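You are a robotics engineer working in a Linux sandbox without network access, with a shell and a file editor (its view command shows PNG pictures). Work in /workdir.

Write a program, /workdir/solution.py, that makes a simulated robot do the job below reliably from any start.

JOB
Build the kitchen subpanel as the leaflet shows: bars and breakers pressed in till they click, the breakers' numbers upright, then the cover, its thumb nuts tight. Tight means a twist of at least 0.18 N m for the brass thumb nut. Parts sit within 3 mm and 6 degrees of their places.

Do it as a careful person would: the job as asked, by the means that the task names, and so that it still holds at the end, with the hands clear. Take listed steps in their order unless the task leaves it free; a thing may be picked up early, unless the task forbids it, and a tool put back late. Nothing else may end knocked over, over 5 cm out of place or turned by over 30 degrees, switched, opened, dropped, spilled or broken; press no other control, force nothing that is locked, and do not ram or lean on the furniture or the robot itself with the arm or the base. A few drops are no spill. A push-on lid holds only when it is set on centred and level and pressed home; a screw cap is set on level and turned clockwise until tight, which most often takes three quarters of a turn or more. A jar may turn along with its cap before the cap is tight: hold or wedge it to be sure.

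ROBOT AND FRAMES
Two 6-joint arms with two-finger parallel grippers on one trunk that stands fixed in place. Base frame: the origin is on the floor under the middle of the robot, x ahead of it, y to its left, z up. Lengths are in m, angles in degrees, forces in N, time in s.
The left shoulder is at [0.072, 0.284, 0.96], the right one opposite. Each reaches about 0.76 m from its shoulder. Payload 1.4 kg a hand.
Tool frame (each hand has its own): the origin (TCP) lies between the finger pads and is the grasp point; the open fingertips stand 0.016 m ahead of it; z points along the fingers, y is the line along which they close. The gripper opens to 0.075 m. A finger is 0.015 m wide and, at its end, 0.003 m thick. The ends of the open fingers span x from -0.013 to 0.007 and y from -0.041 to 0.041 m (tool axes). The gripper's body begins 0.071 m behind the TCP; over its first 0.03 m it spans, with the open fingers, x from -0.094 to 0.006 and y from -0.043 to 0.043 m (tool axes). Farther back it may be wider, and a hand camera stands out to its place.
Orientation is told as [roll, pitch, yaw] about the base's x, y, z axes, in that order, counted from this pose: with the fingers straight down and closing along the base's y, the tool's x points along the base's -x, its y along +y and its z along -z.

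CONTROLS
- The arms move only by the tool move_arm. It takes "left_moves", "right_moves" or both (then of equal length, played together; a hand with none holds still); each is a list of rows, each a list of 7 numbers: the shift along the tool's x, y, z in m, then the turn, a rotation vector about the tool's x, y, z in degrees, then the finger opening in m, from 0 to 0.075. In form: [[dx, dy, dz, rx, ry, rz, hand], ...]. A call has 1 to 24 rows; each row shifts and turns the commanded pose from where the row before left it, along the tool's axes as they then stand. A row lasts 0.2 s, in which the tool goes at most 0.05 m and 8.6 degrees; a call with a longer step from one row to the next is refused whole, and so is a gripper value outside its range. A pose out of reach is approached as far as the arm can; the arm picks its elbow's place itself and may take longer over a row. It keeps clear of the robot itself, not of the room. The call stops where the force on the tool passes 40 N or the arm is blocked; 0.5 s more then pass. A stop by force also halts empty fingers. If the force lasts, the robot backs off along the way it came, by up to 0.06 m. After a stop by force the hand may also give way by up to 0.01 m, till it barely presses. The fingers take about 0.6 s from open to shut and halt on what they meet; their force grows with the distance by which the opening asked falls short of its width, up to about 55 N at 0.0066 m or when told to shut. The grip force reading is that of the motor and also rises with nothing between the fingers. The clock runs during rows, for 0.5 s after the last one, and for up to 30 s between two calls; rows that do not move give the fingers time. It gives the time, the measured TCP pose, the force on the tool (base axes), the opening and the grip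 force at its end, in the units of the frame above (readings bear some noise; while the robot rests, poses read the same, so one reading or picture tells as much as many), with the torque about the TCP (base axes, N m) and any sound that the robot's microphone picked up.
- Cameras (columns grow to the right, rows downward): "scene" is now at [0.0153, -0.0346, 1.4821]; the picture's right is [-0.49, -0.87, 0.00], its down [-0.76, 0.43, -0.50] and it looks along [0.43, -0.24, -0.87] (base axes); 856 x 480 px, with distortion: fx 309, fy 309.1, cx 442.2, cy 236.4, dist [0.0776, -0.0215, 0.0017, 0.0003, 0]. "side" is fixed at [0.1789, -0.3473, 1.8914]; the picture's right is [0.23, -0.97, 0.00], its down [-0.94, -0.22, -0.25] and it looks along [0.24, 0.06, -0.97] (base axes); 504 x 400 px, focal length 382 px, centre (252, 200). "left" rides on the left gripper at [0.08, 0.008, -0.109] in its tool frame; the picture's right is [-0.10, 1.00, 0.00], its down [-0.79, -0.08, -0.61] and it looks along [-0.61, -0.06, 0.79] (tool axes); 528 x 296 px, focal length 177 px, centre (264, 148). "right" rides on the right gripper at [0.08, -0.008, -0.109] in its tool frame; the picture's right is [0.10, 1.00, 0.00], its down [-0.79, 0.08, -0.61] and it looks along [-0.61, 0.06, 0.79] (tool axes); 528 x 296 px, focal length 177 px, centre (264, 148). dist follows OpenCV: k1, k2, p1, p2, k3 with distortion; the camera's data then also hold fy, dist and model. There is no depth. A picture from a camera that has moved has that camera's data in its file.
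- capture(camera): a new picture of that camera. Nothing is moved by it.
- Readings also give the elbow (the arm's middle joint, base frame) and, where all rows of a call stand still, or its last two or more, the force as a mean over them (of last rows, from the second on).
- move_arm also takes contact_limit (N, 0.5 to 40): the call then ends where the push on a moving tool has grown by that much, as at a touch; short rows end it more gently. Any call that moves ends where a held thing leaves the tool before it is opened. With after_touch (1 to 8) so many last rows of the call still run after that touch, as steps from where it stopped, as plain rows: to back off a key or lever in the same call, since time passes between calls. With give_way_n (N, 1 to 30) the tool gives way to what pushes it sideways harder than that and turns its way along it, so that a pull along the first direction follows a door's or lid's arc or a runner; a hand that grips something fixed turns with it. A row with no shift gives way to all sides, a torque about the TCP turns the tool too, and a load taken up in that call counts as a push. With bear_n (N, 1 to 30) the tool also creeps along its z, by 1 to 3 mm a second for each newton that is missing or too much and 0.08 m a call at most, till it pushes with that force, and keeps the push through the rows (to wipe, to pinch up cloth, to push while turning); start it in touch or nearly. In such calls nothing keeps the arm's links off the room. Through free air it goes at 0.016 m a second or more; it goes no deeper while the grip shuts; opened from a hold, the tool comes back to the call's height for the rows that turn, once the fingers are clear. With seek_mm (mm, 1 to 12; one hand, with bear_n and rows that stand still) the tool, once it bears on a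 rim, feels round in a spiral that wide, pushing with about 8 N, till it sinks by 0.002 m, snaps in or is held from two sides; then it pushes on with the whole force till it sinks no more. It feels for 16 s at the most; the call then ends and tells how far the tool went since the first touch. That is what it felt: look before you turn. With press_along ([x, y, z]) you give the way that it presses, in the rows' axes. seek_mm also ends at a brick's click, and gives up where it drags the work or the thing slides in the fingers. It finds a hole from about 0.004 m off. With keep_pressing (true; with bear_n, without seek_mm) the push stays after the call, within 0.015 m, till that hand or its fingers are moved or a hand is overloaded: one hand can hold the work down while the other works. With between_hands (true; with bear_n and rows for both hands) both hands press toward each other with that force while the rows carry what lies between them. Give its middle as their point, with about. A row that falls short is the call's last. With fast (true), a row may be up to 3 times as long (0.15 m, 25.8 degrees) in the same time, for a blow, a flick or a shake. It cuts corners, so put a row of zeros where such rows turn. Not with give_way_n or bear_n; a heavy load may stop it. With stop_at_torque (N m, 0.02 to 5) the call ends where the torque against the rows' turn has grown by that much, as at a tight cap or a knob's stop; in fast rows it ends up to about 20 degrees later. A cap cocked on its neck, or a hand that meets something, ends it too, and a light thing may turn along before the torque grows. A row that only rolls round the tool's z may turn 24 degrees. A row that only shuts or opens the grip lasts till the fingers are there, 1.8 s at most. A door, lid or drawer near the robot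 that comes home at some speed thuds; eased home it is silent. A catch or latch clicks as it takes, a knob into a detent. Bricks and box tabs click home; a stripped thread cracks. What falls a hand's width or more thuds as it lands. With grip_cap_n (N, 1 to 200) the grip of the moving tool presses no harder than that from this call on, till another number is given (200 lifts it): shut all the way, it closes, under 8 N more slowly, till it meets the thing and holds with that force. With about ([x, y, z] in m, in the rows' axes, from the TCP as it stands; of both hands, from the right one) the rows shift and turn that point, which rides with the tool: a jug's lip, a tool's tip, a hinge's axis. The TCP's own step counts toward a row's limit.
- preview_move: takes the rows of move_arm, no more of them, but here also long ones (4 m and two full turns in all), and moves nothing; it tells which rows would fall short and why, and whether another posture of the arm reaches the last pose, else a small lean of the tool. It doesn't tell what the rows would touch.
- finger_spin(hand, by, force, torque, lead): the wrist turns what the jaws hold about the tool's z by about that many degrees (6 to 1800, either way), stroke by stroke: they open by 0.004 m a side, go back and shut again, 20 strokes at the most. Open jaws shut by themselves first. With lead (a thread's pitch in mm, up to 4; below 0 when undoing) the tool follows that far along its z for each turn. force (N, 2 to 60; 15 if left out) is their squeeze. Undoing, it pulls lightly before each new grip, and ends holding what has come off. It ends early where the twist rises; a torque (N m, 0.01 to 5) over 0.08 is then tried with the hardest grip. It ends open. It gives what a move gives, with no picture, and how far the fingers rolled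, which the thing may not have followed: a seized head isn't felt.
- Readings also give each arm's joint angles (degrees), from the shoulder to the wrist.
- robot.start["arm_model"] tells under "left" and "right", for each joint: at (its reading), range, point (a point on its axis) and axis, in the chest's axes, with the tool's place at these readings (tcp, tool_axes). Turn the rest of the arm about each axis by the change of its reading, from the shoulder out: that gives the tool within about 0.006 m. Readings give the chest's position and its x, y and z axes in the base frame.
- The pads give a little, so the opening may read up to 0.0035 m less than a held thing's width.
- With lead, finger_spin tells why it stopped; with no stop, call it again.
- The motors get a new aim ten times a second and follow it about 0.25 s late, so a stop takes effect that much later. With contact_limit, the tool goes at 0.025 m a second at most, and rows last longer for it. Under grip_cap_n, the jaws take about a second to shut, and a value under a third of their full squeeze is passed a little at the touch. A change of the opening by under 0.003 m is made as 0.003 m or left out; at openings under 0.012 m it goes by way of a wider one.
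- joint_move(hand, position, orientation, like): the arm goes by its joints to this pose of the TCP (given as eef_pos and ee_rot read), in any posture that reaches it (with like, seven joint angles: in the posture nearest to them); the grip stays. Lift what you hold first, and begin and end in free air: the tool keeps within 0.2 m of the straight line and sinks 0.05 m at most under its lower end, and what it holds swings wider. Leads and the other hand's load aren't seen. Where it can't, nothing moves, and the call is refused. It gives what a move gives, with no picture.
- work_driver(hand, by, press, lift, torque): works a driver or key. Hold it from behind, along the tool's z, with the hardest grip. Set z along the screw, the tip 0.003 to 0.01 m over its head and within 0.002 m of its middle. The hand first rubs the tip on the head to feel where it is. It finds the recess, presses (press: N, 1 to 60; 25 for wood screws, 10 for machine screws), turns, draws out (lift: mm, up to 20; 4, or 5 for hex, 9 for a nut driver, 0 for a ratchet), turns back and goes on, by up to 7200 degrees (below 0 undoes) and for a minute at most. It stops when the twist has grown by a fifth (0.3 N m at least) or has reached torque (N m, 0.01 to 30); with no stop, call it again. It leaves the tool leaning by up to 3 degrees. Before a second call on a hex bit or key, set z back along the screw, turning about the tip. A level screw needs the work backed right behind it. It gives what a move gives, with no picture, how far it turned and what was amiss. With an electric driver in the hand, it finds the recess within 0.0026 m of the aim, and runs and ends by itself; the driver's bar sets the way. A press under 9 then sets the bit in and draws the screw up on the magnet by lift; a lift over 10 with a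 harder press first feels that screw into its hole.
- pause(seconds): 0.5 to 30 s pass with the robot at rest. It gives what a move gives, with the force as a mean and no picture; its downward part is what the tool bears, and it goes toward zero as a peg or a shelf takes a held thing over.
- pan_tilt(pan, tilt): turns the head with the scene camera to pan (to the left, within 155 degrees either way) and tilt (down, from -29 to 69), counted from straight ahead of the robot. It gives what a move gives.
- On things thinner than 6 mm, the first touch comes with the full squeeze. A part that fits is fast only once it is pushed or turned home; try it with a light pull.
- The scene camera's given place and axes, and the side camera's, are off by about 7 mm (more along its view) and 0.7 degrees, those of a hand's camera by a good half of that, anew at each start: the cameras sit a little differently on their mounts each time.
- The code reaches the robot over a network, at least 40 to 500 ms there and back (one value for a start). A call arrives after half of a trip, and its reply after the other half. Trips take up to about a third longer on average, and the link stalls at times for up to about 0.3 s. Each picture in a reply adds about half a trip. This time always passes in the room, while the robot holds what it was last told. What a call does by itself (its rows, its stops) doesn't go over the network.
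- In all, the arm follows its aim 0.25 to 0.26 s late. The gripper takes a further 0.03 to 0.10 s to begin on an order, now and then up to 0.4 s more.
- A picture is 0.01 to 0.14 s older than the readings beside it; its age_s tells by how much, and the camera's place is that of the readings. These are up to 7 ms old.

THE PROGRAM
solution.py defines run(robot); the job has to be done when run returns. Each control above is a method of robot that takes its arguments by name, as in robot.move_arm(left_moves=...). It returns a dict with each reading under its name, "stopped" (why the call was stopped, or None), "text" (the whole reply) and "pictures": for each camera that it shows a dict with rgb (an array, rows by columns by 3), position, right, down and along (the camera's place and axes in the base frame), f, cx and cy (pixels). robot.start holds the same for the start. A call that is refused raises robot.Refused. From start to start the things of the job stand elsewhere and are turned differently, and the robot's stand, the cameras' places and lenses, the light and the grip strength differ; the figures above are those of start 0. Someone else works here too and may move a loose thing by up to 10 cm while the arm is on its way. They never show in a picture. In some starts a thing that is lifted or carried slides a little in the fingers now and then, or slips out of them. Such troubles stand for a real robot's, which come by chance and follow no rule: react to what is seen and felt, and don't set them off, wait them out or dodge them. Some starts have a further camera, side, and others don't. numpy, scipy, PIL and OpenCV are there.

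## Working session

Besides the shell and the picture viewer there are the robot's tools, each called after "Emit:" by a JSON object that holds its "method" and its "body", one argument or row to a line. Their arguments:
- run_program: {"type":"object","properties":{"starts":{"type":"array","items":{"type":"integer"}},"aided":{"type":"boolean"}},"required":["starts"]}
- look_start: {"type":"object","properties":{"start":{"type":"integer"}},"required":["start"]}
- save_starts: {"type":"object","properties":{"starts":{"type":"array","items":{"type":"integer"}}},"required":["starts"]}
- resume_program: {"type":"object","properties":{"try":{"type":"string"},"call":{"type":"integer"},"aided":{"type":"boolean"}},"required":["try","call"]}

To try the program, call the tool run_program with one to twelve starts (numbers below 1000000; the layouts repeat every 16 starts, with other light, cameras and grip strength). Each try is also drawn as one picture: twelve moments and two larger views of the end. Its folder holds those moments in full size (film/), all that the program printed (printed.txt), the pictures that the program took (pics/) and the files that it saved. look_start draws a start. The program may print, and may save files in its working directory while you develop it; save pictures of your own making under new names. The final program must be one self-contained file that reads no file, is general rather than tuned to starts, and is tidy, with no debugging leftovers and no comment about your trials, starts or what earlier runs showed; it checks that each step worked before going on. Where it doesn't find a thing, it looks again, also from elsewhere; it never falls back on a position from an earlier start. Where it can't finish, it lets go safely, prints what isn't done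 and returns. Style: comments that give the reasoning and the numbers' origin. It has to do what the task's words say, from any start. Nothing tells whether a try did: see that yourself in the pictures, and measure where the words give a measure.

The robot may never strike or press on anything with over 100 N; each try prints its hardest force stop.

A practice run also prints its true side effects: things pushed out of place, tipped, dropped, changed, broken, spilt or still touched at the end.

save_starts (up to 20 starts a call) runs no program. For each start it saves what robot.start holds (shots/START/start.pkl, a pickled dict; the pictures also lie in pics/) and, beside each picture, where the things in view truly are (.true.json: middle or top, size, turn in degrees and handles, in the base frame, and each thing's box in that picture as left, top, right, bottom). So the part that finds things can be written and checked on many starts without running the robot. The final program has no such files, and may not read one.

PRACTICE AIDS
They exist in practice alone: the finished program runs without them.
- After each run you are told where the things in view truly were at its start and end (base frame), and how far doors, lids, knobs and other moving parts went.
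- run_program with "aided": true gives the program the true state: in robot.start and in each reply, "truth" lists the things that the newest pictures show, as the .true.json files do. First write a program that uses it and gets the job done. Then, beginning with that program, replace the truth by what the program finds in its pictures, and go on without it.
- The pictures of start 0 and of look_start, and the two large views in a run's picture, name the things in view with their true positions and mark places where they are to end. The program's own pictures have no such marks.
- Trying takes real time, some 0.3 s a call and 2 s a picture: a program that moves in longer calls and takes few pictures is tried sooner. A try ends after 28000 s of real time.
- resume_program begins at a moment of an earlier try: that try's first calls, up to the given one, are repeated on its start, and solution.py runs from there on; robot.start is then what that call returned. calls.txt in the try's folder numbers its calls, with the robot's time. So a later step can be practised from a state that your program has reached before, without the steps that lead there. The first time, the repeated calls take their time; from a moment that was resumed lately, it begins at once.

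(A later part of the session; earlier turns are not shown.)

```bash
cd /workdir && wc -l src/*.py && cat ed.py && cat cfg.json && sed -n 1,400p src/work.py
```

```text
   259 src/arm.py
    45 src/cam.py
   155 src/cell.py
   158 src/colours.py
    65 src/devlog.py
   151 src/edges.py
    69 src/explore.py
    92 src/grips.py
    59 src/hand.py
   116 src/kin.py
    64 src/lab.py
    51 src/parts.py
   403 src/plan.py
   133 src/room.py
   298 src/search.py
   126 src/shapes.py
    20 src/tap.py
   781 src/work.py
  3045 total
def sub(f,a,b,n=1):
    f='/workdir/src/%s.py'%f;s=open(f).read();assert s.count(a)>=1,(f,a);open(f,'w').write(s.replace(a,b) if n==0 else s.replace(a,b,n))
def cut(f,a,b,new):
    f='/workdir/src/%s.py'%f;s=open(f).read();i=s.index(a);j=s.index(b,i) if b else len(s);open(f,'w').write(s[:i]+new+s[j:])
{"seats":[0,1,2,3,4,5,6,7,8,9,10,11,12,13,14,15,16],"stop":2,"minutes":110}
from plan import *


def widest(cell, thing, tools, width, most=0.02):
    """The widest opening, up to most beyond the thing's width, at which the gripper keeps clear at these poses."""
    openings = np.minimum(width + np.arange(most, 0.005, -0.002), 0.075)
    gaps = [hand_gap(np.array(tools), opening, cell.solids(thing)[1:]).min() for opening in openings]
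    return openings[np.argmax(np.minimum(gaps, 0.004) + 0.3 * openings)]


def approach(cell, thing, T, width, opening):
    """The pose just clear of a thing from which the gripper has the most room on its way to the grasp T."""
    ways = np.array([mix * np.array([0, 0, 1]) - (1 - mix) * T[:3, 2] for mix in (1, 0.67, 0.33, 0)])
    ways = pose(ways[:, None] / np.linalg.norm(ways, axis=1)[:, None, None] * np.arange(0.004, 0.041, 0.004)[:, None]) @ T
    way = max(ways, key=lambda tools: np.minimum(hand_gap(tools, opening, cell.solids()[1:]), 0.008).sum())
    clear = hand_gap(way, max(width - 0.008, 0), [(thing.kind.blocks, thing.T)]) > 0.006
    return way[max(clear.argmax(), 2) if clear.any() else -1]


def look_closely(cell, arm, thing):
    """Brings the map of a thing and its neighbours, and the tool's place among them, up to date.

    If the thing isn't there, it is looked for elsewhere, and the answer is False."""
    cam = arm.picture()
    snap(cell, ("close", cell.things.index(thing)))  #dev
    located = cell.locate(arm, cam)
    claim(cell, cam, thing)
    if weigh_poses(cell, arm, cam, thing, [thing.T])[1][0] < 400:
        # It is hidden from here: the hand looks from above, and comes back.
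        joints = arm.joints()
        note("hidden")  #dev
        look_again(cell, arm, thing, thing.middle)
        cell.travel(arm, joints)
        cell.locate(arm, arm.picture())
        return thing.T is not None
    if not examine(cell, arm, cam, thing) and not examine(cell, arm, cam, thing, 0.13):
        cell.phantoms.append((thing.name, thing.middle))
        look_again(cell, arm, thing, thing.middle)
        return False
    if thing.resting:
        # That the thing rests on the bench tells the camera's height and tilt, also where the box is out of sight.
        shapes, things = cell.scene(cam, arm)
        k = things.index(thing)
        fit = Fit(cam, shapes, [k, 0] if located else [k], [k], diagonal(loose(0.002, 0.3), planar(thing.T, 0.003, rad(2))), BENCH, False)
        thing.T = fit.things[k][1]
        arm.believe(cam.T)
        note("close", "located" if located else "", cell.last_locate[0], "%.2f" % cell.last_locate[1], fmt(cell.last_locate[2][:3]), fmt(fit.x[:3] * 1e3))  #dev
    for other in cell.things:
        if other is not thing and other.T is not None and not other.home and np.linalg.norm(other.middle - thing.middle) < 0.13:
            old = other.T
            fit = cell.refit(arm, cam, other, 0.003, 3)
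            if fit.share.max() < 0.45:
                other.T = old
                # A neighbour in good view that doesn't match may lie another way, and so be in the fingers' way.
                if fit.count > 100 and other.name != "cover":
                    examine(cell, arm, cam, other, 0.03)
    return True


def moved(A, B):
    """Whether two poses differ by more than a plan's slack."""
    return np.linalg.norm((A - B)[:3, 3]) > 0.015 or np.linalg.norm((A - B)[:3, :3]) > 0.3


def take(cell, arm, thing, g):
    """Picks a thing up with its grasp number g. Returns False if a look shows that the plan no longer holds."""
    G, width, planned = thing.kind.tools[g], thing.kind.widths[g], thing.T
    arm.grip(widest(cell, thing, [planned @ G], width))
    cell.travel(arm, arm.solve(lookout(planned @ G))[0])
    if not look_closely(cell, arm, thing):
        thing.blame(g, 1.0)
        return False
    thing.T = min(thing.T @ thing.kind.turns, key=lambda T: np.linalg.norm(T - planned))
    T = thing.T @ G
    opening = widest(cell, thing, [T], width)
    if moved(T, planned @ G) or not np.isfinite(strain(*arm.solve(T), 0.5)) or hand_gap(T[None], opening, cell.solids(thing)[1:])[0] < 0:
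        note("replan", fmt(six(inv(planned) @ thing.T)), strain(*arm.solve(T), 0.5))  #dev
        thing.blame(g, 0.2)
        return False
    arm.grip(opening)
    hover = approach(cell, thing, T, width, opening)
    arm.line(hover, speed=0.06)
    arm.settle(hover, 0.0018, PAD, tries=3)
    arm.line(T, speed=0.04)
    if arm.settle(T, 0.0018, PAD, 0.8) < 0.005:
        arm.grip(0)
    note("gripped", fmt(six(inv(T) @ arm.tool())), "w %.1f of %.1f, open %.0f" % (arm.width * 1e3, width * 1e3, opening * 1e3), fmt((hover - T)[:3, 3] * 1e3, 0))  #dev
    # The pads give by up to 3.5 mm.
    if not -0.005 < arm.width - width < 0.002:
        arm.grip(opening)
        arm.line(hover, lookout(T))
        thing.lead = 0.0
        raise Setback("the fingers missed")
    # The pads have turned and pushed the thing's faces into line with their own.
    off = inv(T) @ arm.tool()
    cell.held, cell.origin, arm.load = thing, thing.T if thing.resting else None, arm.width
    cell.grasp = cell.anchor = G @ pose(off[:3, 3] * (1, 0, 1), rot(1, logm(off[:3, :3])[1]))
    cell.down, cell.slid = -T[2, :3], False
    arm.line(up(arm.tool(), 0.03))
    return True


def drag(cell, thing, after, start, end):
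    """Draws a thing over the bench with the shut fingertips on its top, from start to end, towards the pose after."""
    planned = thing.T
    cost, arm, tools, tip = drag_hand(cell, np.linspace(start, end, 3), cell.solids(thing))
    note("drag", thing.name, "%.1f" % cost, arm.hand, fmt(start[:2] * 1e3, 0), fmt((end - start)[:2] * 1e3, 0))  #dev
    arm.grip(0)
    cell.travel(arm, arm.solve(lookout(tools[0]))[0])
    if not look_closely(cell, arm, thing):
        return
    thing.T = min(thing.T @ thing.kind.turns, key=lambda T: np.linalg.norm(T - planned))
    if moved(thing.T, planned):
        return
    shift = pose(apply(thing.T @ inv(planned), start) - start)
    tools, thing.pulled = shift @ tools, thing.pulled + 1
    # Pads grip a little better than the bench does, so a push of a few times its weight takes the thing along.
    force = {"ground bar": 7, "green breaker": 5}.get(thing.name, 3) + min(thing.pulled, 4)
    way = (end - start) / np.linalg.norm(end - start)
    arm.settle(arm.over(tools[0], 0.008, tip), 0.002, tip, turn=0.01)
    arm.push((0, 0, -force), tip, arm.lower(tools[0], tip))
    arm.line(*tools[1:], speed=0.04, touch=True, bend=arm.bend(force * (0.5 * way - (0, 0, 1)), tip))
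    thing.T = shift @ after
    arm.relax()
    arm.line(up(arm.tool(), 0.02), lookout(arm.tool()))
    cam = arm.picture()
    cell.locate(arm, cam)
    if not examine(cell, arm, cam, thing, 0.05):
        look_again(cell, arm, thing, (start + end) / 2)


def watch(cell, arm, T):
    """Looks at the held thing and the box. Returns the thing's shift and turn from pose T, and whether it showed."""
    cam = arm.picture()
    snap(cell, "watch")  #dev
    share = refit_held(cell, arm, cam)
    cell.locate(arm, cam)
    miss = offset(T, arm.tool() @ inv(cell.grasp))
    note("watch", mmd(miss), "held %.2f" % share, fmt(six(inv(cell.anchor) @ cell.grasp)), "slid" * cell.slid, cell.last_locate[0], "%.2f" % cell.last_locate[1], truly(cell, cell.held, arm.tool() @ inv(cell.grasp)))  #dev
    cell.scene(cam, arm); show(cell, cam, [cell.held.T], cell.held)  #dev
    return miss, share > 0.1


def align(cell, arm, T, height, within, turn=0.03, tries=5):
    """Brings the held thing to where it will sink by this height to pose T, by pictures of it and of the box."""
    for k in range(tries + 1):
        hover = arm.over(T @ cell.grasp, height, cell.foot)
        if k and arm.settle(hover, within, cell.foot, turn=turn, tries=0) < within:
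            return
        if k < tries:
            arm.settle(hover, 0.7 * within, cell.foot, turn=turn)
            if not watch(cell, arm, hover @ inv(cell.grasp))[1]:
                raise Setback("the camera doesn't see what the hand holds")


def carry(cell, arm, poses, fees, entry, height):
    """Takes the held thing to about this height over that of the poses which suits the grasp best, and returns the pose."""
    there, solids = None, cell.solids()
    for _ in range(4):
        tools = poses @ cell.grasp
        cost = fees + strain(*arm.solve(tools), 0.5)
        if entry is not None:
            cost += strain(*arm.solve(entry @ tools), 0.3) / 2 + squint(tools, solids)
        some = np.isfinite(cost)
        if some.any():
            cost[some] += tightness([arm], tools[some], np.full(some.sum(), arm.width), solids, SWING * (entry is None))[0]
        if not np.isfinite(cost.min()):
            break
        if there is not None and cost[there] < cost.min() + 1.5:
            return poses[there]
        there = cost.argmin()
        note("carry to", there, "%.1f" % cost[there])  #dev
        goal = arm.solve(up(tools[there], height) if entry is None else arm.over(tools[there], height, cell.foot))[0]
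        cell.travel(arm, goal, detour(cell, arm, goal))
        watch(cell, arm, poses[there])
    raise Setback("the grasp doesn't suit the place")


def touch_down(cell, arm, T, force):
    """Lowers the held thing to pose T and lets it bear with a force. Returns its shift and turn from T."""
    joints = arm.lower(T @ cell.grasp, cell.foot)
    pre = offset(T, arm.tool() @ inv(cell.grasp))  #dev
    arm.push((0, 0, -force), cell.foot, joints)
    mid = offset(T, arm.tool() @ inv(cell.grasp))  #dev
    arm.relax()
    note("down", mmd(pre), mmd(mid), mmd(offset(T, arm.tool() @ inv(cell.grasp))))  #dev
    return offset(T, arm.tool() @ inv(cell.grasp))


def let_go(cell, arm, T):
    """Opens the fingers on the held thing, which comes to rest at T, and draws the hand away."""
    thing, tool, width = cell.held, arm.tool(), arm.width + 0.001
    opening = widest(cell, thing, [tool], width, 0.014)
    cell.held, thing.T = None, T
    arm.grip(opening)
    arm.line(approach(cell, thing, tool, width, opening), lookout(tool), speed=0.06)


def put_down(cell, arm, T):
    """Sets the held thing on the bench: at pose T, or elsewhere if there is none or the way it is held doesn't allow that."""
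    thing = cell.held
    stops, tolls = stops_for(cell, thing)
    # Held so that it can't be set on any face, it is let go with its lowest corner, or the fingers', just over the bench.
    tools = pose(stops[::7, None, :3, 3], rot(2, rad([-60, 0, 60])) @ rot(1, rad(-30)) @ DOWN).reshape(-1, 4, 4)
    balls = cell.balls(arm)
    tools[:, 2, 3] += BENCH + 0.002 - (apply(tools, balls[:, :3])[..., 2] - balls[:, 3]).min(1)
    if T is not None:
        stops, tolls = np.concatenate([[T], stops]), np.r_[0, 4 + tolls + np.linalg.norm(stops - T, axis=(1, 2))]
    stops, tolls = np.concatenate([stops, tools @ inv(cell.grasp)]), np.r_[tolls, np.full(len(tools), 30)]
    for _ in range(3):
        T = carry(cell, arm, stops, tolls, None, 0.03)
        arm.settle(arm.over(T @ cell.grasp, 0.012, cell.foot), 0.003, cell.foot, turn=0.06)
        miss = touch_down(cell, arm, T, 2.0)
        if miss[2] < 0.012:
            break
        # Something is in the way there.
        tolls = tolls + 20 * (np.linalg.norm((stops - T)[:, :3, 3], axis=1) < 0.06)
    let_go(cell, arm, pose(miss[:3] * (1, 1, 0)) @ T)
    if not thing.resting:
        look_again(cell, arm, thing, thing.middle)


def sweep(cell, arm, rake, thing, shove):
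    """Pushes a thing that the fingers can't reach with the part that they hold, and puts that back."""
    for height in (0.05, 0.025):
        options = rakings(cell, thing, rake, shove, cell.grasp[None], [arm])
        if not options:
            raise Setback("the grasp doesn't suit the stroke")
        way = options[0][3]
        note("rake", "over" if height > .03 else "down", "%.1f" % options[0][0], fmt(apply(inv(cell.box), thing.middle)[:2] * 1e3, 0), fmt((way[-1] - way[0])[:2, 3] * 1e3, 0))  #dev
        cell.travel(arm, arm.solve(up(way[0] @ cell.grasp, height))[0])
        watch(cell, arm, way[0])
    tools, tip = way @ cell.grasp, apply(inv(cell.grasp), rake.kind.outline[(rake.kind.outline @ way[0, 2, :3]).argmin()])
    arm.settle(arm.over(tools[0], 0.018, tip), 0.002, tip, turn=0.02)
    arm.lower(tools[0], tip)
    note("rake down", mmd(offset(tools[0], arm.tool(), tip)))  #dev
    # It slides on the bench under a light push, and stops where the arm gives by more than pushing a part takes.
    for T in tools[1:]:
        arm.line(T, speed=0.05, touch=True, bend=arm.bend((0, 0, -1), tip))
        note("raked", mmd(offset(T, arm.tool(), tip)))  #dev
        if np.linalg.norm(offset(T, arm.tool(), tip)[:3]) > 0.016:
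            break
    shift = (apply(arm.tool(), tip) - apply(tools[0], tip)) * (1, 1, 0)
    thing.T, centre = pose(shift) @ thing.T, thing.middle + 0.7 * shift
    arm.relax()
    arm.line(up(arm.tool(), 0.03))
    watch(cell, arm, way[-1])
    try:
        put_down(cell, arm, cell.origin)
    finally:
        thing.T, thing.strayed = None, True
    look_again(cell, arm, thing, centre)


def fingertips(cell, thing, S):
    """The arm, opening, tool pose and point between the fingertips that press hardest on a part in its seat S.

    The tips stand side by side along the box, and the hand leans about that line, so both bear and the part can't tip.
    The wrist sets the limit, so the push should slant away from the arm: from the part's near side, astride a toggle."""
    if "bar" in thing.name:
        half, spots = 0.007, [(-0.002, y, 0.024, 0.008) for y in (0, 0.005, -0.005, 0.01, -0.01)]
    else:
        half, spots = 0.0195, [(x, 0, NOSE / 1000, 0.012) for x in (0.001, 0.004, 0.007)]
        spots += [(x, 0, NOSE / 1000, thing.kind.size[1] - 0.007) for x in (-0.005, -0.011)]
    yaws, leans, points = (v.ravel() for v in np.mgrid[-30:31:5, -70:31:2, :len(spots)])
    R, spots, openings = S[:3, :3] @ rot(2, rad(yaws)) @ rot(1, rad(leans)) @ DOWN, np.array(spots)[points, :3], np.array(spots)[points, 3]
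    low = FINGERS[((R @ FINGERS[:, :3].T)[:, 2] - FINGERS[:, 3]).argmin(1)]
    tips = low[:, :3] * (1, 0, 1) - low[:, 3:4] * R[:, 2]
    tools, ways, options = pose(apply(S, spots) - (R @ tips[..., None])[..., 0], R), -spots / spots[:, 2:] @ S[:3, :3].T, []
    # A slanting push loses some of its force to the seat's walls; both tips have to stand on the part's top.
    fees = crowding(hand_gap(up(tools, 0.004), openings, cell.solids()) + 0.001) + 3 * np.linalg.norm(ways[:, :2], axis=1)
    fees[np.abs(spots[:, 0]) + (openings / 2 + 0.001) * np.abs(np.sin(rad(yaws))) > half - 0.002] = np.inf
    for arm in cell.arms:
        joints, spare = arm.solve(tools)
        bends = np.abs(ways[:, None] @ jacobian(arm.hand, joints, tips)[:, :3] / STIFFNESS)[:, 0]
        cost = strain(joints, spare) + 500 * bends.max(1) + 100 * bends.sum(1) + 200 * bends[:, 4:].sum(1) + np.where(spare > 0.011, 0, 9)
        options += zip(cost + fees, [arm] * len(R), openings, tools, tips)
    note("fingertip cost %.1f" % min(o[0] for o in options), fmt(spots[np.argmin([o[0] for o in options]) % len(R)] * 1e3, 0), yaws[np.argmin([o[0] for o in options]) % len(R)])  #dev
    cost, *best = min(options, key=lambda option: option[0])
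    if not np.isfinite(cost):
        raise Setback("no room to press it")
    return best


def force_home(cell, arm, thing, S, tip, joints):
    """Presses harder and harder from these joint readings, till one more latch holds. Returns whether that came about.

    The push has to aim at the middle of the part's foot. Its line is uncertain, so its aim sweeps across that."""
    latched, way = cell.robot.latched, S[:3, 3] - apply(arm.tool(), tip)
    outward, along = np.array([np.cos(joints[0]), np.sin(joints[0]), 0]), S[:3, thing.kind.size[:2].argmax()]
    across = np.cross(along, (0, 0, min(thing.kind.size.min() / 4, 0.0055)))
    sweep = np.array([(0, 0), (0, 1), (0, -1), (1, -1), (1, 1), (0, 0)]) @ (0.005 * np.sign(along @ outward) * along, across)
    for share, wide in ((0.5, 1), (0.8, 1), (1, 1), (1, 1.5)):
        # The joints' friction turns the push outward by about 4 degrees.
        ways = (way + wide * sweep) / -way[2] - 0.07 * outward
        # At 11.5 degrees of bend in a joint the arm stops as blocked, and at 40 N by force.
        most = ways * np.minimum(rad(10.3) / np.abs(arm.bend(ways, tip)).max(1, keepdims=True), 30)
        with contextlib.suppress(Stopped):
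            arm.push([*share * most, 0.2 * most[0]], tip, joints, 0.07)
        slid = (apply(arm.tool(), tip) - S[:3, 3] + way)[:2]
        note("press", "%.1f" % (share * -most[0, 2]), fmt(way * 1e3, 0), fmt(slid * 1e3), fmt(share * -most[:5, 2], 0), arm.reply["stopped"], "snap" * (cell.robot.latched > latched))  #dev
        if cell.robot.latched > latched or np.linalg.norm(slid) > 0.01:
            break
    return cell.robot.latched > latched


def press(cell, thing, S):
    """Presses a part into its seat S with the fingertips on its top. Returns whether it has clicked."""
    thing.T = S
    arm, opening, T, tip = fingertips(cell, thing, S)
    arm.grip(opening)
    cell.travel(arm, arm.solve(arm.over(T, 0.025, tip))[0])
    cam = arm.picture()
    snap(cell, ("press", cell.things.index(thing)))  #dev
    cell.locate(arm, cam)
    claim(cell, cam, thing)
    # A bar that stands on its pocket's rim looks much like one in it, since its screws repeat every 10 mm.
    starts = [S @ pose((0, y, abs(y) / 4)) for y in (0, 0.007, -0.007)] if "bar" in thing.name else lookalikes(thing, [S], cam)
    for shift, turn in ((0.002, 2), (0.005, 4)):
        poses, merits, borne = judge(cell, arm, cam, thing, starts, shift, turn)
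        best = merits.argmax()
        note("seated", fmt(six(inv(S) @ poses[best])), *[fmt(v, 2) for v in cell.last_judge[::2]], borne[best], arm.hand, "lean %.0f" % np.degrees(np.arccos(-T[2, 2])), truly(cell, thing, poses[best]))  #dev
        if borne[best]:
            break
    show(cell, cam, [poses[best]], thing)  #dev
    thing.T = poses[best] if borne[best] else None
    if thing.T is None or not on_seat(thing, S, 2.5):
        return False
    # A hard landing may have been enough.
    if cell.robot.latched > len(cell.clicked):
        return True
    along, start = S[:3, thing.kind.size[:2].argmax()], pose(offset(S, thing.T, apply(inv(S) @ T, tip))[:3]) @ T
    miss = offset(S, thing.T)[:3] @ along - LOOKS_FARTHER * ("breaker" in thing.name)
    arm.settle(arm.over(start, 0.011, tip), 0.0012, tip, turn=0.01)
    joints = arm.lower(start, tip)
    arm.push((0, 0, -4), tip, joints)
    # Tips that stop high have landed on the toggle.
    before, ready = arm.tool(), offset(start, arm.tool(), tip)[2] < 0.004
    note("landed", mmd(offset(start, arm.tool(), tip)))  #dev
    if ready and abs(miss) > 0.0028:
        # A part that far off may stand on the funnel's rim, and would shoot away: it is first drawn along under a light push.
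        arm.push(-4.5 * np.sign(miss) * along - (0, 0, 6), tip, joints)
        arm.push((0, 0, -4), tip, joints)
        note("drawn %.1f" % (offset(before, arm.tool(), tip)[:3] @ along * 1e3))  #dev
        if abs(offset(before, arm.tool(), tip)[:3] @ along) > 0.002:
            thing.T, ready = S, False
    clicked = ready and force_home(cell, arm, thing, S, tip, joints)
    arm.relax()
    arm.line(up(arm.tool(), 0.025))
    return clicked


def fit_bar(cell, arm, thing, S):
    goal = carry(cell, arm, *goals_for(cell, thing.name, S), 0.025)
    # Tilted, it is drawn against the pocket's near wall, or its far edge would fall on the funnel.
    tilted = goal[2, 2] < 0.999
    bearing = (0, 0, -3.5) - 2 * tilted * S[:3, 0]
    for _ in range(3):
        align(cell, arm, goal, 0.012, 0.0015, thing.kind.size[1] / 2.4, 3)
        joints, ends = arm.lower(goal @ cell.grasp, cell.foot), []
        # The bar is worked to and fro along its length. In the pocket it then moves only by what the arm gives.
        for forces in ((0, 4), (-4,), (4,), (0,)):
            arm.push(bearing + np.outer(forces, S[:3, 1]), cell.foot, joints, 0.04)
            ends.append(apply(arm.tool(), cell.foot) @ S[:3, 1])
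        arm.relax()
        note("worked", fmt((np.array(ends) - S[:3, 3] @ S[:3, 1]) * 1e3))  #dev
        # The pocket's funnel takes each end of the bar from 3.2 mm off.
        miss = watch(cell, arm, goal)[0]
        across = abs(miss[0] - 0.001 * tilted) + abs(miss[5]) * thing.kind.size[1] / 2
        if ends[2] - ends[1] < 0.0085 and abs(ends[2] - ends[0]) < 0.0035 and across < 0.0035 and np.abs(miss[1:3]).max() < 0.007:
            return let_go(cell, arm, S)
        arm.line(arm.over(goal @ cell.grasp, 0.014, cell.foot))
    raise Setback("the bar doesn't find its pocket")


def slip_between(cell, arm, S, side):
    """Two neighbours leave a breaker 0.8 mm a side. So it goes in rolled: low edge first, then sliding down one of them."""
    low, toward = apply(inv(cell.grasp), (0, side * 0.0123, 0)), side * S[:3, 1]
    for _ in range(4):
        start = rolled(S, side, 0.004, 7, 0.004)
        align(cell, arm, start, 0.017, 0.0015, 0.04, 3)
        arm.lower(start @ cell.grasp, low)
        note("edge down", fmt(six(inv(start) @ arm.tool() @ inv(cell.grasp))))  #dev
        if offset(start @ cell.grasp, arm.tool(), low)[2] < 0.0035:
            arm.line(rolled(S, side, 0.006, 7) @ cell.grasp, speed=0.01, touch=True, bend=arm.bend(2 * toward - (0, 0, 0.5), low))
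            note("edge across", fmt(six(inv(rolled(S, side, 0.006, 7)) @ arm.tool() @ inv(cell.grasp))))  #dev
            arm.line(*[rolled(S, side, *step) @ cell.grasp for step in ((0.009, 2.5), (0.02, 2), (0.028, 1))], speed=0.02, touch=True,
                     bend=arm.bend(toward - (0, 0, 1), low))
            note("between", mmd(offset(rolled(S, side, 0.028, 1), arm.tool() @ inv(cell.grasp))))  #dev
            if offset(rolled(S, side, 0.028, 1) @ cell.grasp, arm.tool(), low)[2] < 0.007:
                return
        arm.line(arm.over(start @ cell.grasp, 0.02, low), speed=0.05)
    raise Setback("the breaker doesn't get between its neighbours")


def fit_breaker(cell, arm, thing, S):
    sides, seen = neighbours(cell, S, thing.kind.size[1]), S @ pose((LOOKS_FARTHER, 0, 0))
    carry(cell, arm, *goals_for(cell, thing.name, S), 0.06 if sides else 0.03)
    if len(sides) == 2:
        slip_between(cell, arm, seen, sides[0])
```

```bash
cd /workdir && sed -n 400,790p src/work.py
```

```text
        slip_between(cell, arm, seen, sides[0])
        watch(cell, arm, seen)
    elif sides:
        beside = seen @ pose((0, -0.007 * sides[0], 0.025)) @ cell.grasp
        arm.line(up(beside, 0.047))
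        arm.settle(up(beside, 0.047), 0.003, cell.foot, tries=2)
        arm.line(beside, speed=0.05)
    # Over a neighbour the fingers can't go all the way down: from there the breaker slides.
    solids = cell.solids()
    height = next((h for h in np.arange(0, 0.03, 0.001) if hand_gap(up(seen, h)[None] @ cell.grasp, arm.width + 0.008, solids)[0] > 0.001), 0.03)
    # Two neighbours guide it sideways, and would be levered out if it were moved against them.
    end, free = up(seen, height), np.array([1, 0, 1, 0, 1, 0]) if len(sides) == 2 else np.ones(6)
    for k in range(4):
        if len(sides) == 2:
            arm.slide([up(end, h) @ cell.grasp for h in (0.02,) * bool(k) + (0.014, 0.008, 0.004, 0)], cell.foot, free)
        else:
            align(cell, arm, end, 0.008 if sides else 0.022, 0.0013, 0.02, 3)
            if height > 0.004:
                arm.lower(end @ cell.grasp, cell.foot)
            else:
                touch_down(cell, arm, end, 2.0)
        # The tray's funnel takes the breaker from 3.2 mm off, less what the picture is out by.
        miss = watch(cell, arm, end)[0] * free
        if abs(miss[0]) < 0.002 + 0.0005 * k and abs(miss[1]) < 0.003 and miss[2] < 0.005:
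            arm.relax()
            return let_go(cell, arm, S)
    raise Setback("the breaker doesn't find its place")


def fit_cover(cell, arm, thing, S):
    carry(cell, arm, *goals_for(cell, thing.name, S), 0.045)
    top, angles = up(S, (STUD_TIP - RIM) / 1000), np.arange(0, 4.1 * np.pi, np.pi / 6)
    for _ in range(4):
        align(cell, arm, top, 0.01, 0.0012, 0.12, 4)
        note("aligned", mmd(offset(top, arm.tool() @ inv(cell.grasp))))  #dev
        for radius in (0, 0.002, 0.004):
            if radius:
                # It rests on a stud's tip: it feels round under a light push, till the hole comes by.
                spiral = np.c_[np.cos(angles), np.sin(angles), 0 * angles] * np.linspace(radius - 0.002, radius, len(angles))[:, None]
                arm.line(*pose(spiral) @ up(top, -0.003) @ cell.grasp, speed=0.012, touch=True, bend=arm.bend((0, 0, -1), cell.foot))
                note("spiral", radius, mmd(offset(top, arm.tool() @ inv(cell.grasp))))  #dev
            elif touch_down(cell, arm, up(top, -0.004), 1.0)[2] > 0.0045:
                continue
            if offset(top, arm.tool() @ inv(cell.grasp))[2] < -0.0015:
                arm.line(S @ cell.grasp, speed=0.02, touch=True, bend=arm.bend((0, 0, -1), cell.foot))
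                if watch(cell, arm, S)[0][2] < 0.0045:
                    return let_go(cell, arm, S)
        arm.line(up(arm.tool(), 0.008), arm.over(top @ cell.grasp, 0.015, cell.foot), speed=0.04)
        watch(cell, arm, top)
    raise Setback("the cover doesn't find its studs")


def check_cover(cell, thing, S):
    """Looks from both sides whether the cover lies on the box's rim."""
    thing.T, misses = S, []
    for arm, y in zip(cell.arms, (0.1, -0.1)):
        for cam in hand_view(cell, arm, (-0.03, y, 0.06), (-0.2, y, 0.2)):
            # The cover hides most of the box, so it is fitted together with the camera.
            shapes, things = cell.scene(cam, arm)
            k, tracked = things.index(thing), [n for n, t in enumerate(things) if t in (None, thing) or t.home]
            fit = Fit(cam, shapes, tracked, [k], diagonal(loose(0.003, 0.5), planar(S, 0.002, rad(1), rad(2))), BENCH)
            if fit.share[k] > 0.4:
                misses.append(np.linalg.norm(offset(S, fit.things[k][1], (-0.03, y, 0))[:3]))
            note("cover", fmt(six(inv(S) @ fit.things[k][1])), fmt(fit.share[[0, k]], 2), fmt(np.array(misses) * 1e3), truly(cell, thing, S))  #dev
            show(cell, cam, [fit.things[k][1]], thing)  #dev
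    # Its holes' play makes up to 2 mm of that; on a stud's tip it would be 16 mm high.
    thing.T = S if np.mean(misses or 1) < 0.004 else None
    return thing.T is not None


def best_stroke(cell, thing, S):
    """The arm and the tool poses of the longest clockwise stroke round a stud, the hand leaning about its closing axis."""
    grasps = thing.kind.tools[thing.kind.tools[:, 1, 1] > 0]
    tools = up(S, 0.002) @ pose(R=rot(2, -rad(np.arange(0, 360, 5)))) @ grasps[:, None]
    flat, solids, options = tools.reshape(-1, 4, 4), cell.solids(thing), []
    gap = np.minimum(hand_gap(flat, 0.026, solids), hand_gap(flat, 0.044, solids))
    for arm in cell.arms:
        joints, spare = arm.solve(flat)
        cost = np.where((gap > 0.003) & (spare > 0.008), strain(joints, spare, 1.5), np.inf).reshape(len(grasps), -1)
        for row, way in zip(np.tile(cost, 2), np.tile(tools, (1, 2, 1, 1))):
            for first in np.nonzero(np.isinf(row[:-1]) & np.isfinite(row[1:]))[0][:2] + 1:
                count = np.isinf(np.r_[row[first:], np.inf]).argmax()
                options.append((count - row[first:first + count].mean(), arm, way[first:first + count]))
    return max(options, key=lambda option: option[0], default=(0, None, None))[1:]


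def nut_height(cell, arm, thing, way):
    """Goes to look at a nut from the start of its stroke. Returns how far it stands over the cover."""
    S = thing.T
    cell.travel(arm, arm.solve(lookout(way[0]))[0])
    cam = arm.picture()
    cell.locate(arm, cam)
    shapes, things = cell.scene(cam, arm)
    k = things.index(thing)
    fit = Fit(cam, shapes, [k], [k], diagonal(np.zeros((6, 0)), np.diag([0.0003, 0.0003, 0.005, 0.005, 0.005, 0])), BENCH)
    note("nut height", fmt(fit.x[6:9] * 1e3), "%.2f" % fit.share[k], cell.last_locate[0], "%.2f" % cell.last_locate[1], truly(cell, thing, S))  #dev
    show(cell, cam, [fit.things[k][1]], thing)  #dev
    return fit.x[8]


def stroke(arm, thing, way, squeeze, twist, turning):
    """Grips a nut and turns it along the way till the twist grows by so much. Returns whether it did."""
    arm.grip(0, grip_cap_n=squeeze)
    if not 0.021 < arm.width < 0.028:
        arm.grip(0.044, grip_cap_n=200)
        thing.T, thing.turned = None, 0
        raise Setback("no nut between the fingers")
    start, tight = arm.tool(), False
    try:
        arm.follow(arm.solve(way[1:])[0], touch=True, turning=turning, stop_at_torque=twist)
    except Stopped as stop:
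        tight = "torque" in str(stop)
        if not tight:
            raise
    finally:
        note("stroke", squeeze, tight, "w %.1f f %.0f" % (arm.width * 1e3, arm.reply[arm.hand + "_gripper_force"]), "tz %.2f" % arm.reply[arm.hand + "_torque"][2], fmt(six(inv(way[-1]) @ arm.tool())), arm.reply.get("heard"))  #dev
        k = np.linalg.norm(way - arm.tool(), axis=(1, 2)).argmin()
        thing.turned += 5 * k
        arm.grip(0.044, grip_cap_n=200)
    arm.follow(arm.solve(way[k::-1])[0])
    return tight


def tighten(cell, thing, S):
    """Runs a nut down its stud and tightens it. Returns whether it is tight on the cover."""
    arm, way = best_stroke(cell, thing, S)
    if arm is None:
        return False
    arm.grip(0.044)
    thing.T = S
    before = nut_height(cell, arm, thing, way)
    arm.line(up(way[0], 0.025), up(way[0], THREAD * max(1 - thing.turned / 360 / TURNS, 0)), speed=0.06)
    most, firm, done = thing.turned + 360 * (TURNS + 3), False, False
    while not done and thing.turned < most:
        here = up(way, THREAD * max(1 - thing.turned / 360 / TURNS, 0))
        # Squeezed with 25 N the pads slip at about 0.35 N m, which spares the thread when the nut comes home at speed.
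        # Then the full grip and a slow turn have to meet 0.3 N m at once: well over the 0.18 asked for.
        tight = stroke(arm, thing, here[:6], 200, 0.3, 8) if firm else stroke(arm, thing, here, 25, 0.2, 37)
        done, firm = firm and tight, tight
    note("turned", thing.turned, done)  #dev
    arm.line(up(arm.tool(), 0.025))
    # A nut that binds early stands high. The height seen is off by up to 3 mm, but by the same before and after.
    after = nut_height(cell, arm, thing, way)
    return done and (thing.turned > 180 * TURNS or after < 0.0025 or before - after > 0.003)


def fit_nut(cell, arm, thing, S):
    """The nut takes its stud from 2.5 mm off, but along the line of sight a picture of it is out by up to 6 mm.

    So it is first set on the stud's tip with its hole well aside, and then at one spot after another till it sinks lower."""
    end = carry(cell, arm, *goals_for(cell, thing.name, S), 0.03)
    depth, sight = (STUD_TIP - RIM - 2) / 1000 - THREAD, (end @ cell.grasp @ arm.mount - end)[:3, 3]
    along, steep = sight * (1, 1, 0) / np.linalg.norm(sight[:2]), sight[2] ** 2 / (sight @ sight)
    tip, error = -np.inf, 0.0
    for spot in ((0, 5), (0, 0), (2, 0), (-2, 0), (1, -2), (1, 2), (4.5, 0), (-4, 0), (0, 0)):
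        aim = pose(np.array(spot) / 1000 @ (along, np.cross(along, (0, 0, 1))) + (0, 0, error)) @ end
        align(cell, arm, up(aim, depth), 0.008, 0.001, 0.01, 3)
        felt = touch_down(cell, arm, aim, 1.0)[2] - depth
        # Two touches are compared by the joints alone, since each picture shifts the heights a little.
        height = apply(forward(arm.hand, arm.read), PAD)[2]
        note("felt", spot, "%.1f %.1f" % (felt * 1e3, (height - tip) * 1e3), "elev %.0f" % np.degrees(np.arcsin(steep ** .5)))  #dev
        if height > tip:
            tip, error = height, np.clip(error + felt, -0.004, 0.003) * steep
        # One that is lower may also have slipped down beside the stud, 11 mm off or more.
        elif height < tip - 0.0045 and np.linalg.norm(watch(cell, arm, end)[0][:2]) < 0.007:
            return let_go(cell, arm, end)
        arm.line(up(arm.tool(), 0.008 + tip - height), speed=0.04)
    raise Setback("the nut doesn't find its stud")


# For each sort of part: how it is brought onto its seat, and how it is made fast there.
METHODS = dict(bar=(fit_bar, press), breaker=(fit_breaker, press), cover=(fit_cover, check_cover), nut=(fit_nut, tighten))


def transfer(cell, thing, steps, finish):
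    """Carries out a plan's first step. If that is also its last, the held thing goes to the function finish, if there is one."""
    note("plan", thing.name, desc(thing, steps))  #dev
    arm, g, thing.T, goal = steps[0]
    try:
        if take(cell, arm, thing, g):
            if len(steps) > 1 or finish is None:
                put_down(cell, arm, goal)
            else:
                finish(cell, arm, thing)
    except Setback:
        thing.blame(g, 1.5)
        raise


def by_pull(cell, thing, without=(), most=np.inf):
    """The move that drags a breaker to where it is easier to take, if that costs less than most.

    The metal parts cling to the bench more than to a fingertip."""
    pull = thing.resting and "breaker" in thing.name and plan_pull(cell, thing, without, most - thing.pulled)
    return functools.partial(drag, cell, thing, *pull) if pull else None


def clear_for(cell, thing, other, spared):
    """The move that takes another part away from a thing, if there is one."""
    stops = stops_for(cell, other, avoid=[(thing.middle, 0.2), (other.middle, 0.1)])
    return next_move(cell, [other], (*stops, None), spared=(*spared, thing)) if len(spared) < 2 and other not in spared else None


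def by_rake(cell, thing, spared):
    """The move that pushes a thing nearer with another part, or makes way for that; if there is one."""
    if not thing.resting or thing.name == "cover" or not (raking := plan_raking(cell, thing)):
        return None
    shove, rake, steps = raking
    note("raking", thing.name, fmt(shove[2] * 1e3, 0), fmt(shove[0][:2], 2), [t.name for t in shove[3]])  #dev
    if shove[3]:
        return next(filter(None, (clear_for(cell, thing, other, spared) for other in shove[3])), None)
    return functools.partial(transfer, cell, rake, steps, functools.partial(sweep, thing=thing, shove=shove))


def next_move(cell, things, goals, finish=None, spared=()):
    """The move that best helps one of the things towards the goal poses, as a function to call; None if there is none."""
    cost, steps, thing = min(((*plan(cell, t, *goals), t) for t in things), key=lambda option: option[0])
    if steps:
        hardship = effort(cell, thing, thing.T, cell.solids(thing))
        note("next", thing.name, "%.1f %.1f" % (cost, hardship))  #dev
        move = hardship > 4 and by_pull(cell, thing, most=hardship) or hardship > 7 and by_rake(cell, thing, spared)
        return move or functools.partial(transfer, cell, thing, steps, finish)
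    if move := next(filter(None, (by_rake(cell, t, spared) for t in things if behind(cell, t))), None):
        return move
    # Rather than pull a thing awkwardly, room is made for it.
    for most in (5, np.inf):
        if move := next(filter(None, (by_pull(cell, t, most=most) for t in things)), None):
            return move
        # That neighbour goes whose absence, with that of the nearer ones, frees it.
        for t in things if len(spared) < 2 else ():
            others = [o for o in cell.things if o.T is not None and not o.home and o is not t and o not in spared and o.name != "cover"]
            others = sorted(others, key=lambda o: np.linalg.norm(o.middle - t.middle))[:5]
            for k, other in enumerate(others):
                if most == 5 and plan(cell, t, *goals, without=others[:k + 1])[1] or by_pull(cell, t, others[:k + 1], most):
                    if move := clear_for(cell, t, other, spared):
                        return move
    return next(filter(None, (by_rake(cell, t, spared) for t in things if not behind(cell, t))), None)


def choose(cell, name, S):
    """The next move for a part of this name and its seat S, or None."""
    loose = [t for t in cell.things if t.T is not None and not t.home]
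    # What lies behind the box is fetched out first: that takes the room in the empty box, or a bar as a rake.
    bench, _, *fixed = cell.solids(*loose)
    built = [block("steel", 100, 150, (0, STUD_TIP + 5))], cell.box
    for t in loose:
        if t.name != name and behind(cell, t) and effort(cell, t, t.T, [bench, built, *fixed]) > 4:
            if move := next_move(cell, [t], (*stops_for(cell, t), None)):
                return move
    things = [t for t in loose if t.name == name]
    # One that is in the box already would be in another's way.
    things = [t for t in things if not t.resting] or things
    return next_move(cell, things, goals_for(cell, name, S), functools.partial(METHODS[name.split()[-1]][0], S=S)) if things else None


def recover(cell):
    """Frees the hand after a setback: what it has lost is looked for, and what it holds is put back."""
    arm, thing, cell.arm.load = cell.arm, cell.held, 0.0
    arm.relax()
    where = arm.tool()
    arm.line(up(where, 0.04), speed=0.06)
    if thing and arm.width < 0.005:
        cell.held = None
        look_again(cell, arm, thing, where[:3, 3])
    elif thing:
        arm.load = arm.width
        put_down(cell, arm, cell.origin)


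def on_seat(thing, S, slack=1.0):
    """Whether a thing stands on the seat S, or up its stud, give or take what a picture from afar leaves open."""
    miss = min((offset(S, T) for T in thing.T @ thing.kind.turns), key=lambda miss: np.linalg.norm(miss[3:]))
    return np.linalg.norm(miss / (0.005, 0.005, 0.009, 0.15, 0.15, 0.2)) < slack


def open_seats(cell):
    """The leaflet's parts that are not fitted, each with its seat."""
    return [(name, cell.box @ S) for name, S in LEAFLET if not any(t.home and np.allclose(t.T, cell.box @ S) for t in cell.things)]


def mend(cell, near):
    """A latch has let go since the work at this place began: presses the likeliest part again."""
    # The part that has just clicked is less likely than its neighbours, and so is one that has been pressed in vain.
    thing = min(cell.clicked, key=lambda t: (np.linalg.norm(t.T[:3, 3] - near) or 0.045) + 0.08 * t.pressed)
    S, thing.pressed = thing.T, thing.pressed + 1
    note("MEND", thing.name, fmt(S[:2, 3] * 1e3, 0))  #dev
    try:
        press(cell, thing, S)
    finally:
        # One that has jumped off its seat is fitted anew; one that merely doesn't show is taken to be there still.
        thing.home = thing.T is None or on_seat(thing, S)
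        thing.T = S if thing.home else thing.T


def search_anew(cell, name):
    """Forgets what is known of the loose parts of this name, and looks for them. One that doesn't show keeps its last place."""
    things = [t for t in cell.things if t.name == name and not t.home]
    known, cell.phantoms = [t.T for t in things], []
    for t in things:
        t.T, t.mishaps, t.strayed = None, 0.0, True
    survey(cell)
    for t, T in zip(things, known):
        if t.T is None and T is not None and all(o.T is None or np.linalg.norm((o.T - T)[:3, 3]) > 0.02 for o in things):
            t.T = T


def install(cell, name, S):
    """Brings a part of this name to its seat S and makes it fast, deciding anew after every move. Returns whether that worked."""
    troubled, done, vain, searches = False, False, 0, 0
    for _ in range(50):
        try:
            if troubled:
                recover(cell)
            troubled = False
            save(cell, name)  #dev
            if done and cell.robot.latched >= len(cell.clicked):
                return True
            if done:
                mend(cell, S[:3, 3])
                continue
            things = [t for t in cell.things if t.name == name and not t.home and t.T is not None]
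            thing = next((t for t in things if on_seat(t, S, 2.5)), None)
            # A part that is askew, or has been pressed thrice in vain, is set in afresh if it can be. A nut is never pulled at.
            fresh = not thing or "nut" not in name and (vain > 2 or not on_seat(thing, S))
            if move := fresh and choose(cell, name, S):
                vain = 0
                move()
            elif thing:
                vain += 1
                done = METHODS[name.split()[-1]][1](cell, thing, S)
                if done:
                    thing.T, thing.home = S, True
                    continue
                note("NOT FAST", name)  #dev
                if thing.T is None:
                    look_again(cell, cell.arm, thing, S[:3, 3])
            elif (searches := searches + 1) < 5:
                note("NO MOVE", name, len(things))  #dev
                search_anew(cell, name)
            if searches == 5 or vain > 9:
                break
        except (Setback, cell.robot.Refused, np.linalg.LinAlgError) as setback:
            note("SETBACK", name, setback)  #dev
            troubled = True
        except (TypeError, ValueError, IndexError, AttributeError, KeyError, NameError, StopIteration):  #dev
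            note("CRASH", name, crashed(), loud=True); troubled = True  #dev
    return False


def begin(cell):
    """Finds the box, calibrates both arms on it and finds the parts. Returns whether there is a box."""
    cell.things = [Thing(name) for name in TELLTALE for part, _ in LEAFLET if part == name]
    cams = [find_box(cell)]
    if cell.box is not None:
        for arm in cell.arms:
            cams += cell.calibrate(arm)
        survey(cell, cams)
    return cell.box is not None


def stand_down(cell):
    """Puts down what a hand may still hold, and takes both hands away."""
    for step in (recover, recover, *[functools.partial(Cell.park, arm=arm) for arm in cell.arms * 2]):
        if cell.held or step is not recover:
            with contextlib.suppress(Setback):
                step(cell)


def run(robot):
    cv2.setNumThreads(1)
    cell = Cell(robot)
    try:
        # A few rounds to spare, for parts that come loose again.
        for _ in range(len(LEAFLET) + 4 if begin(cell) else 0):
            if not open_seats(cell) or not install(cell, *open_seats(cell)[0]):
                break
    except Setback as setback:
        print("Stopped:", setback)
    stand_down(cell)
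    left = [name for name, _ in (LEAFLET if cell.box is None else open_seats(cell))]
    left += ["a bar or breaker has come loose"] * (cell.robot.latched < len(cell.clicked))
    print("Not done: " + ", ".join(left) if left else "The subpanel is built.")
```

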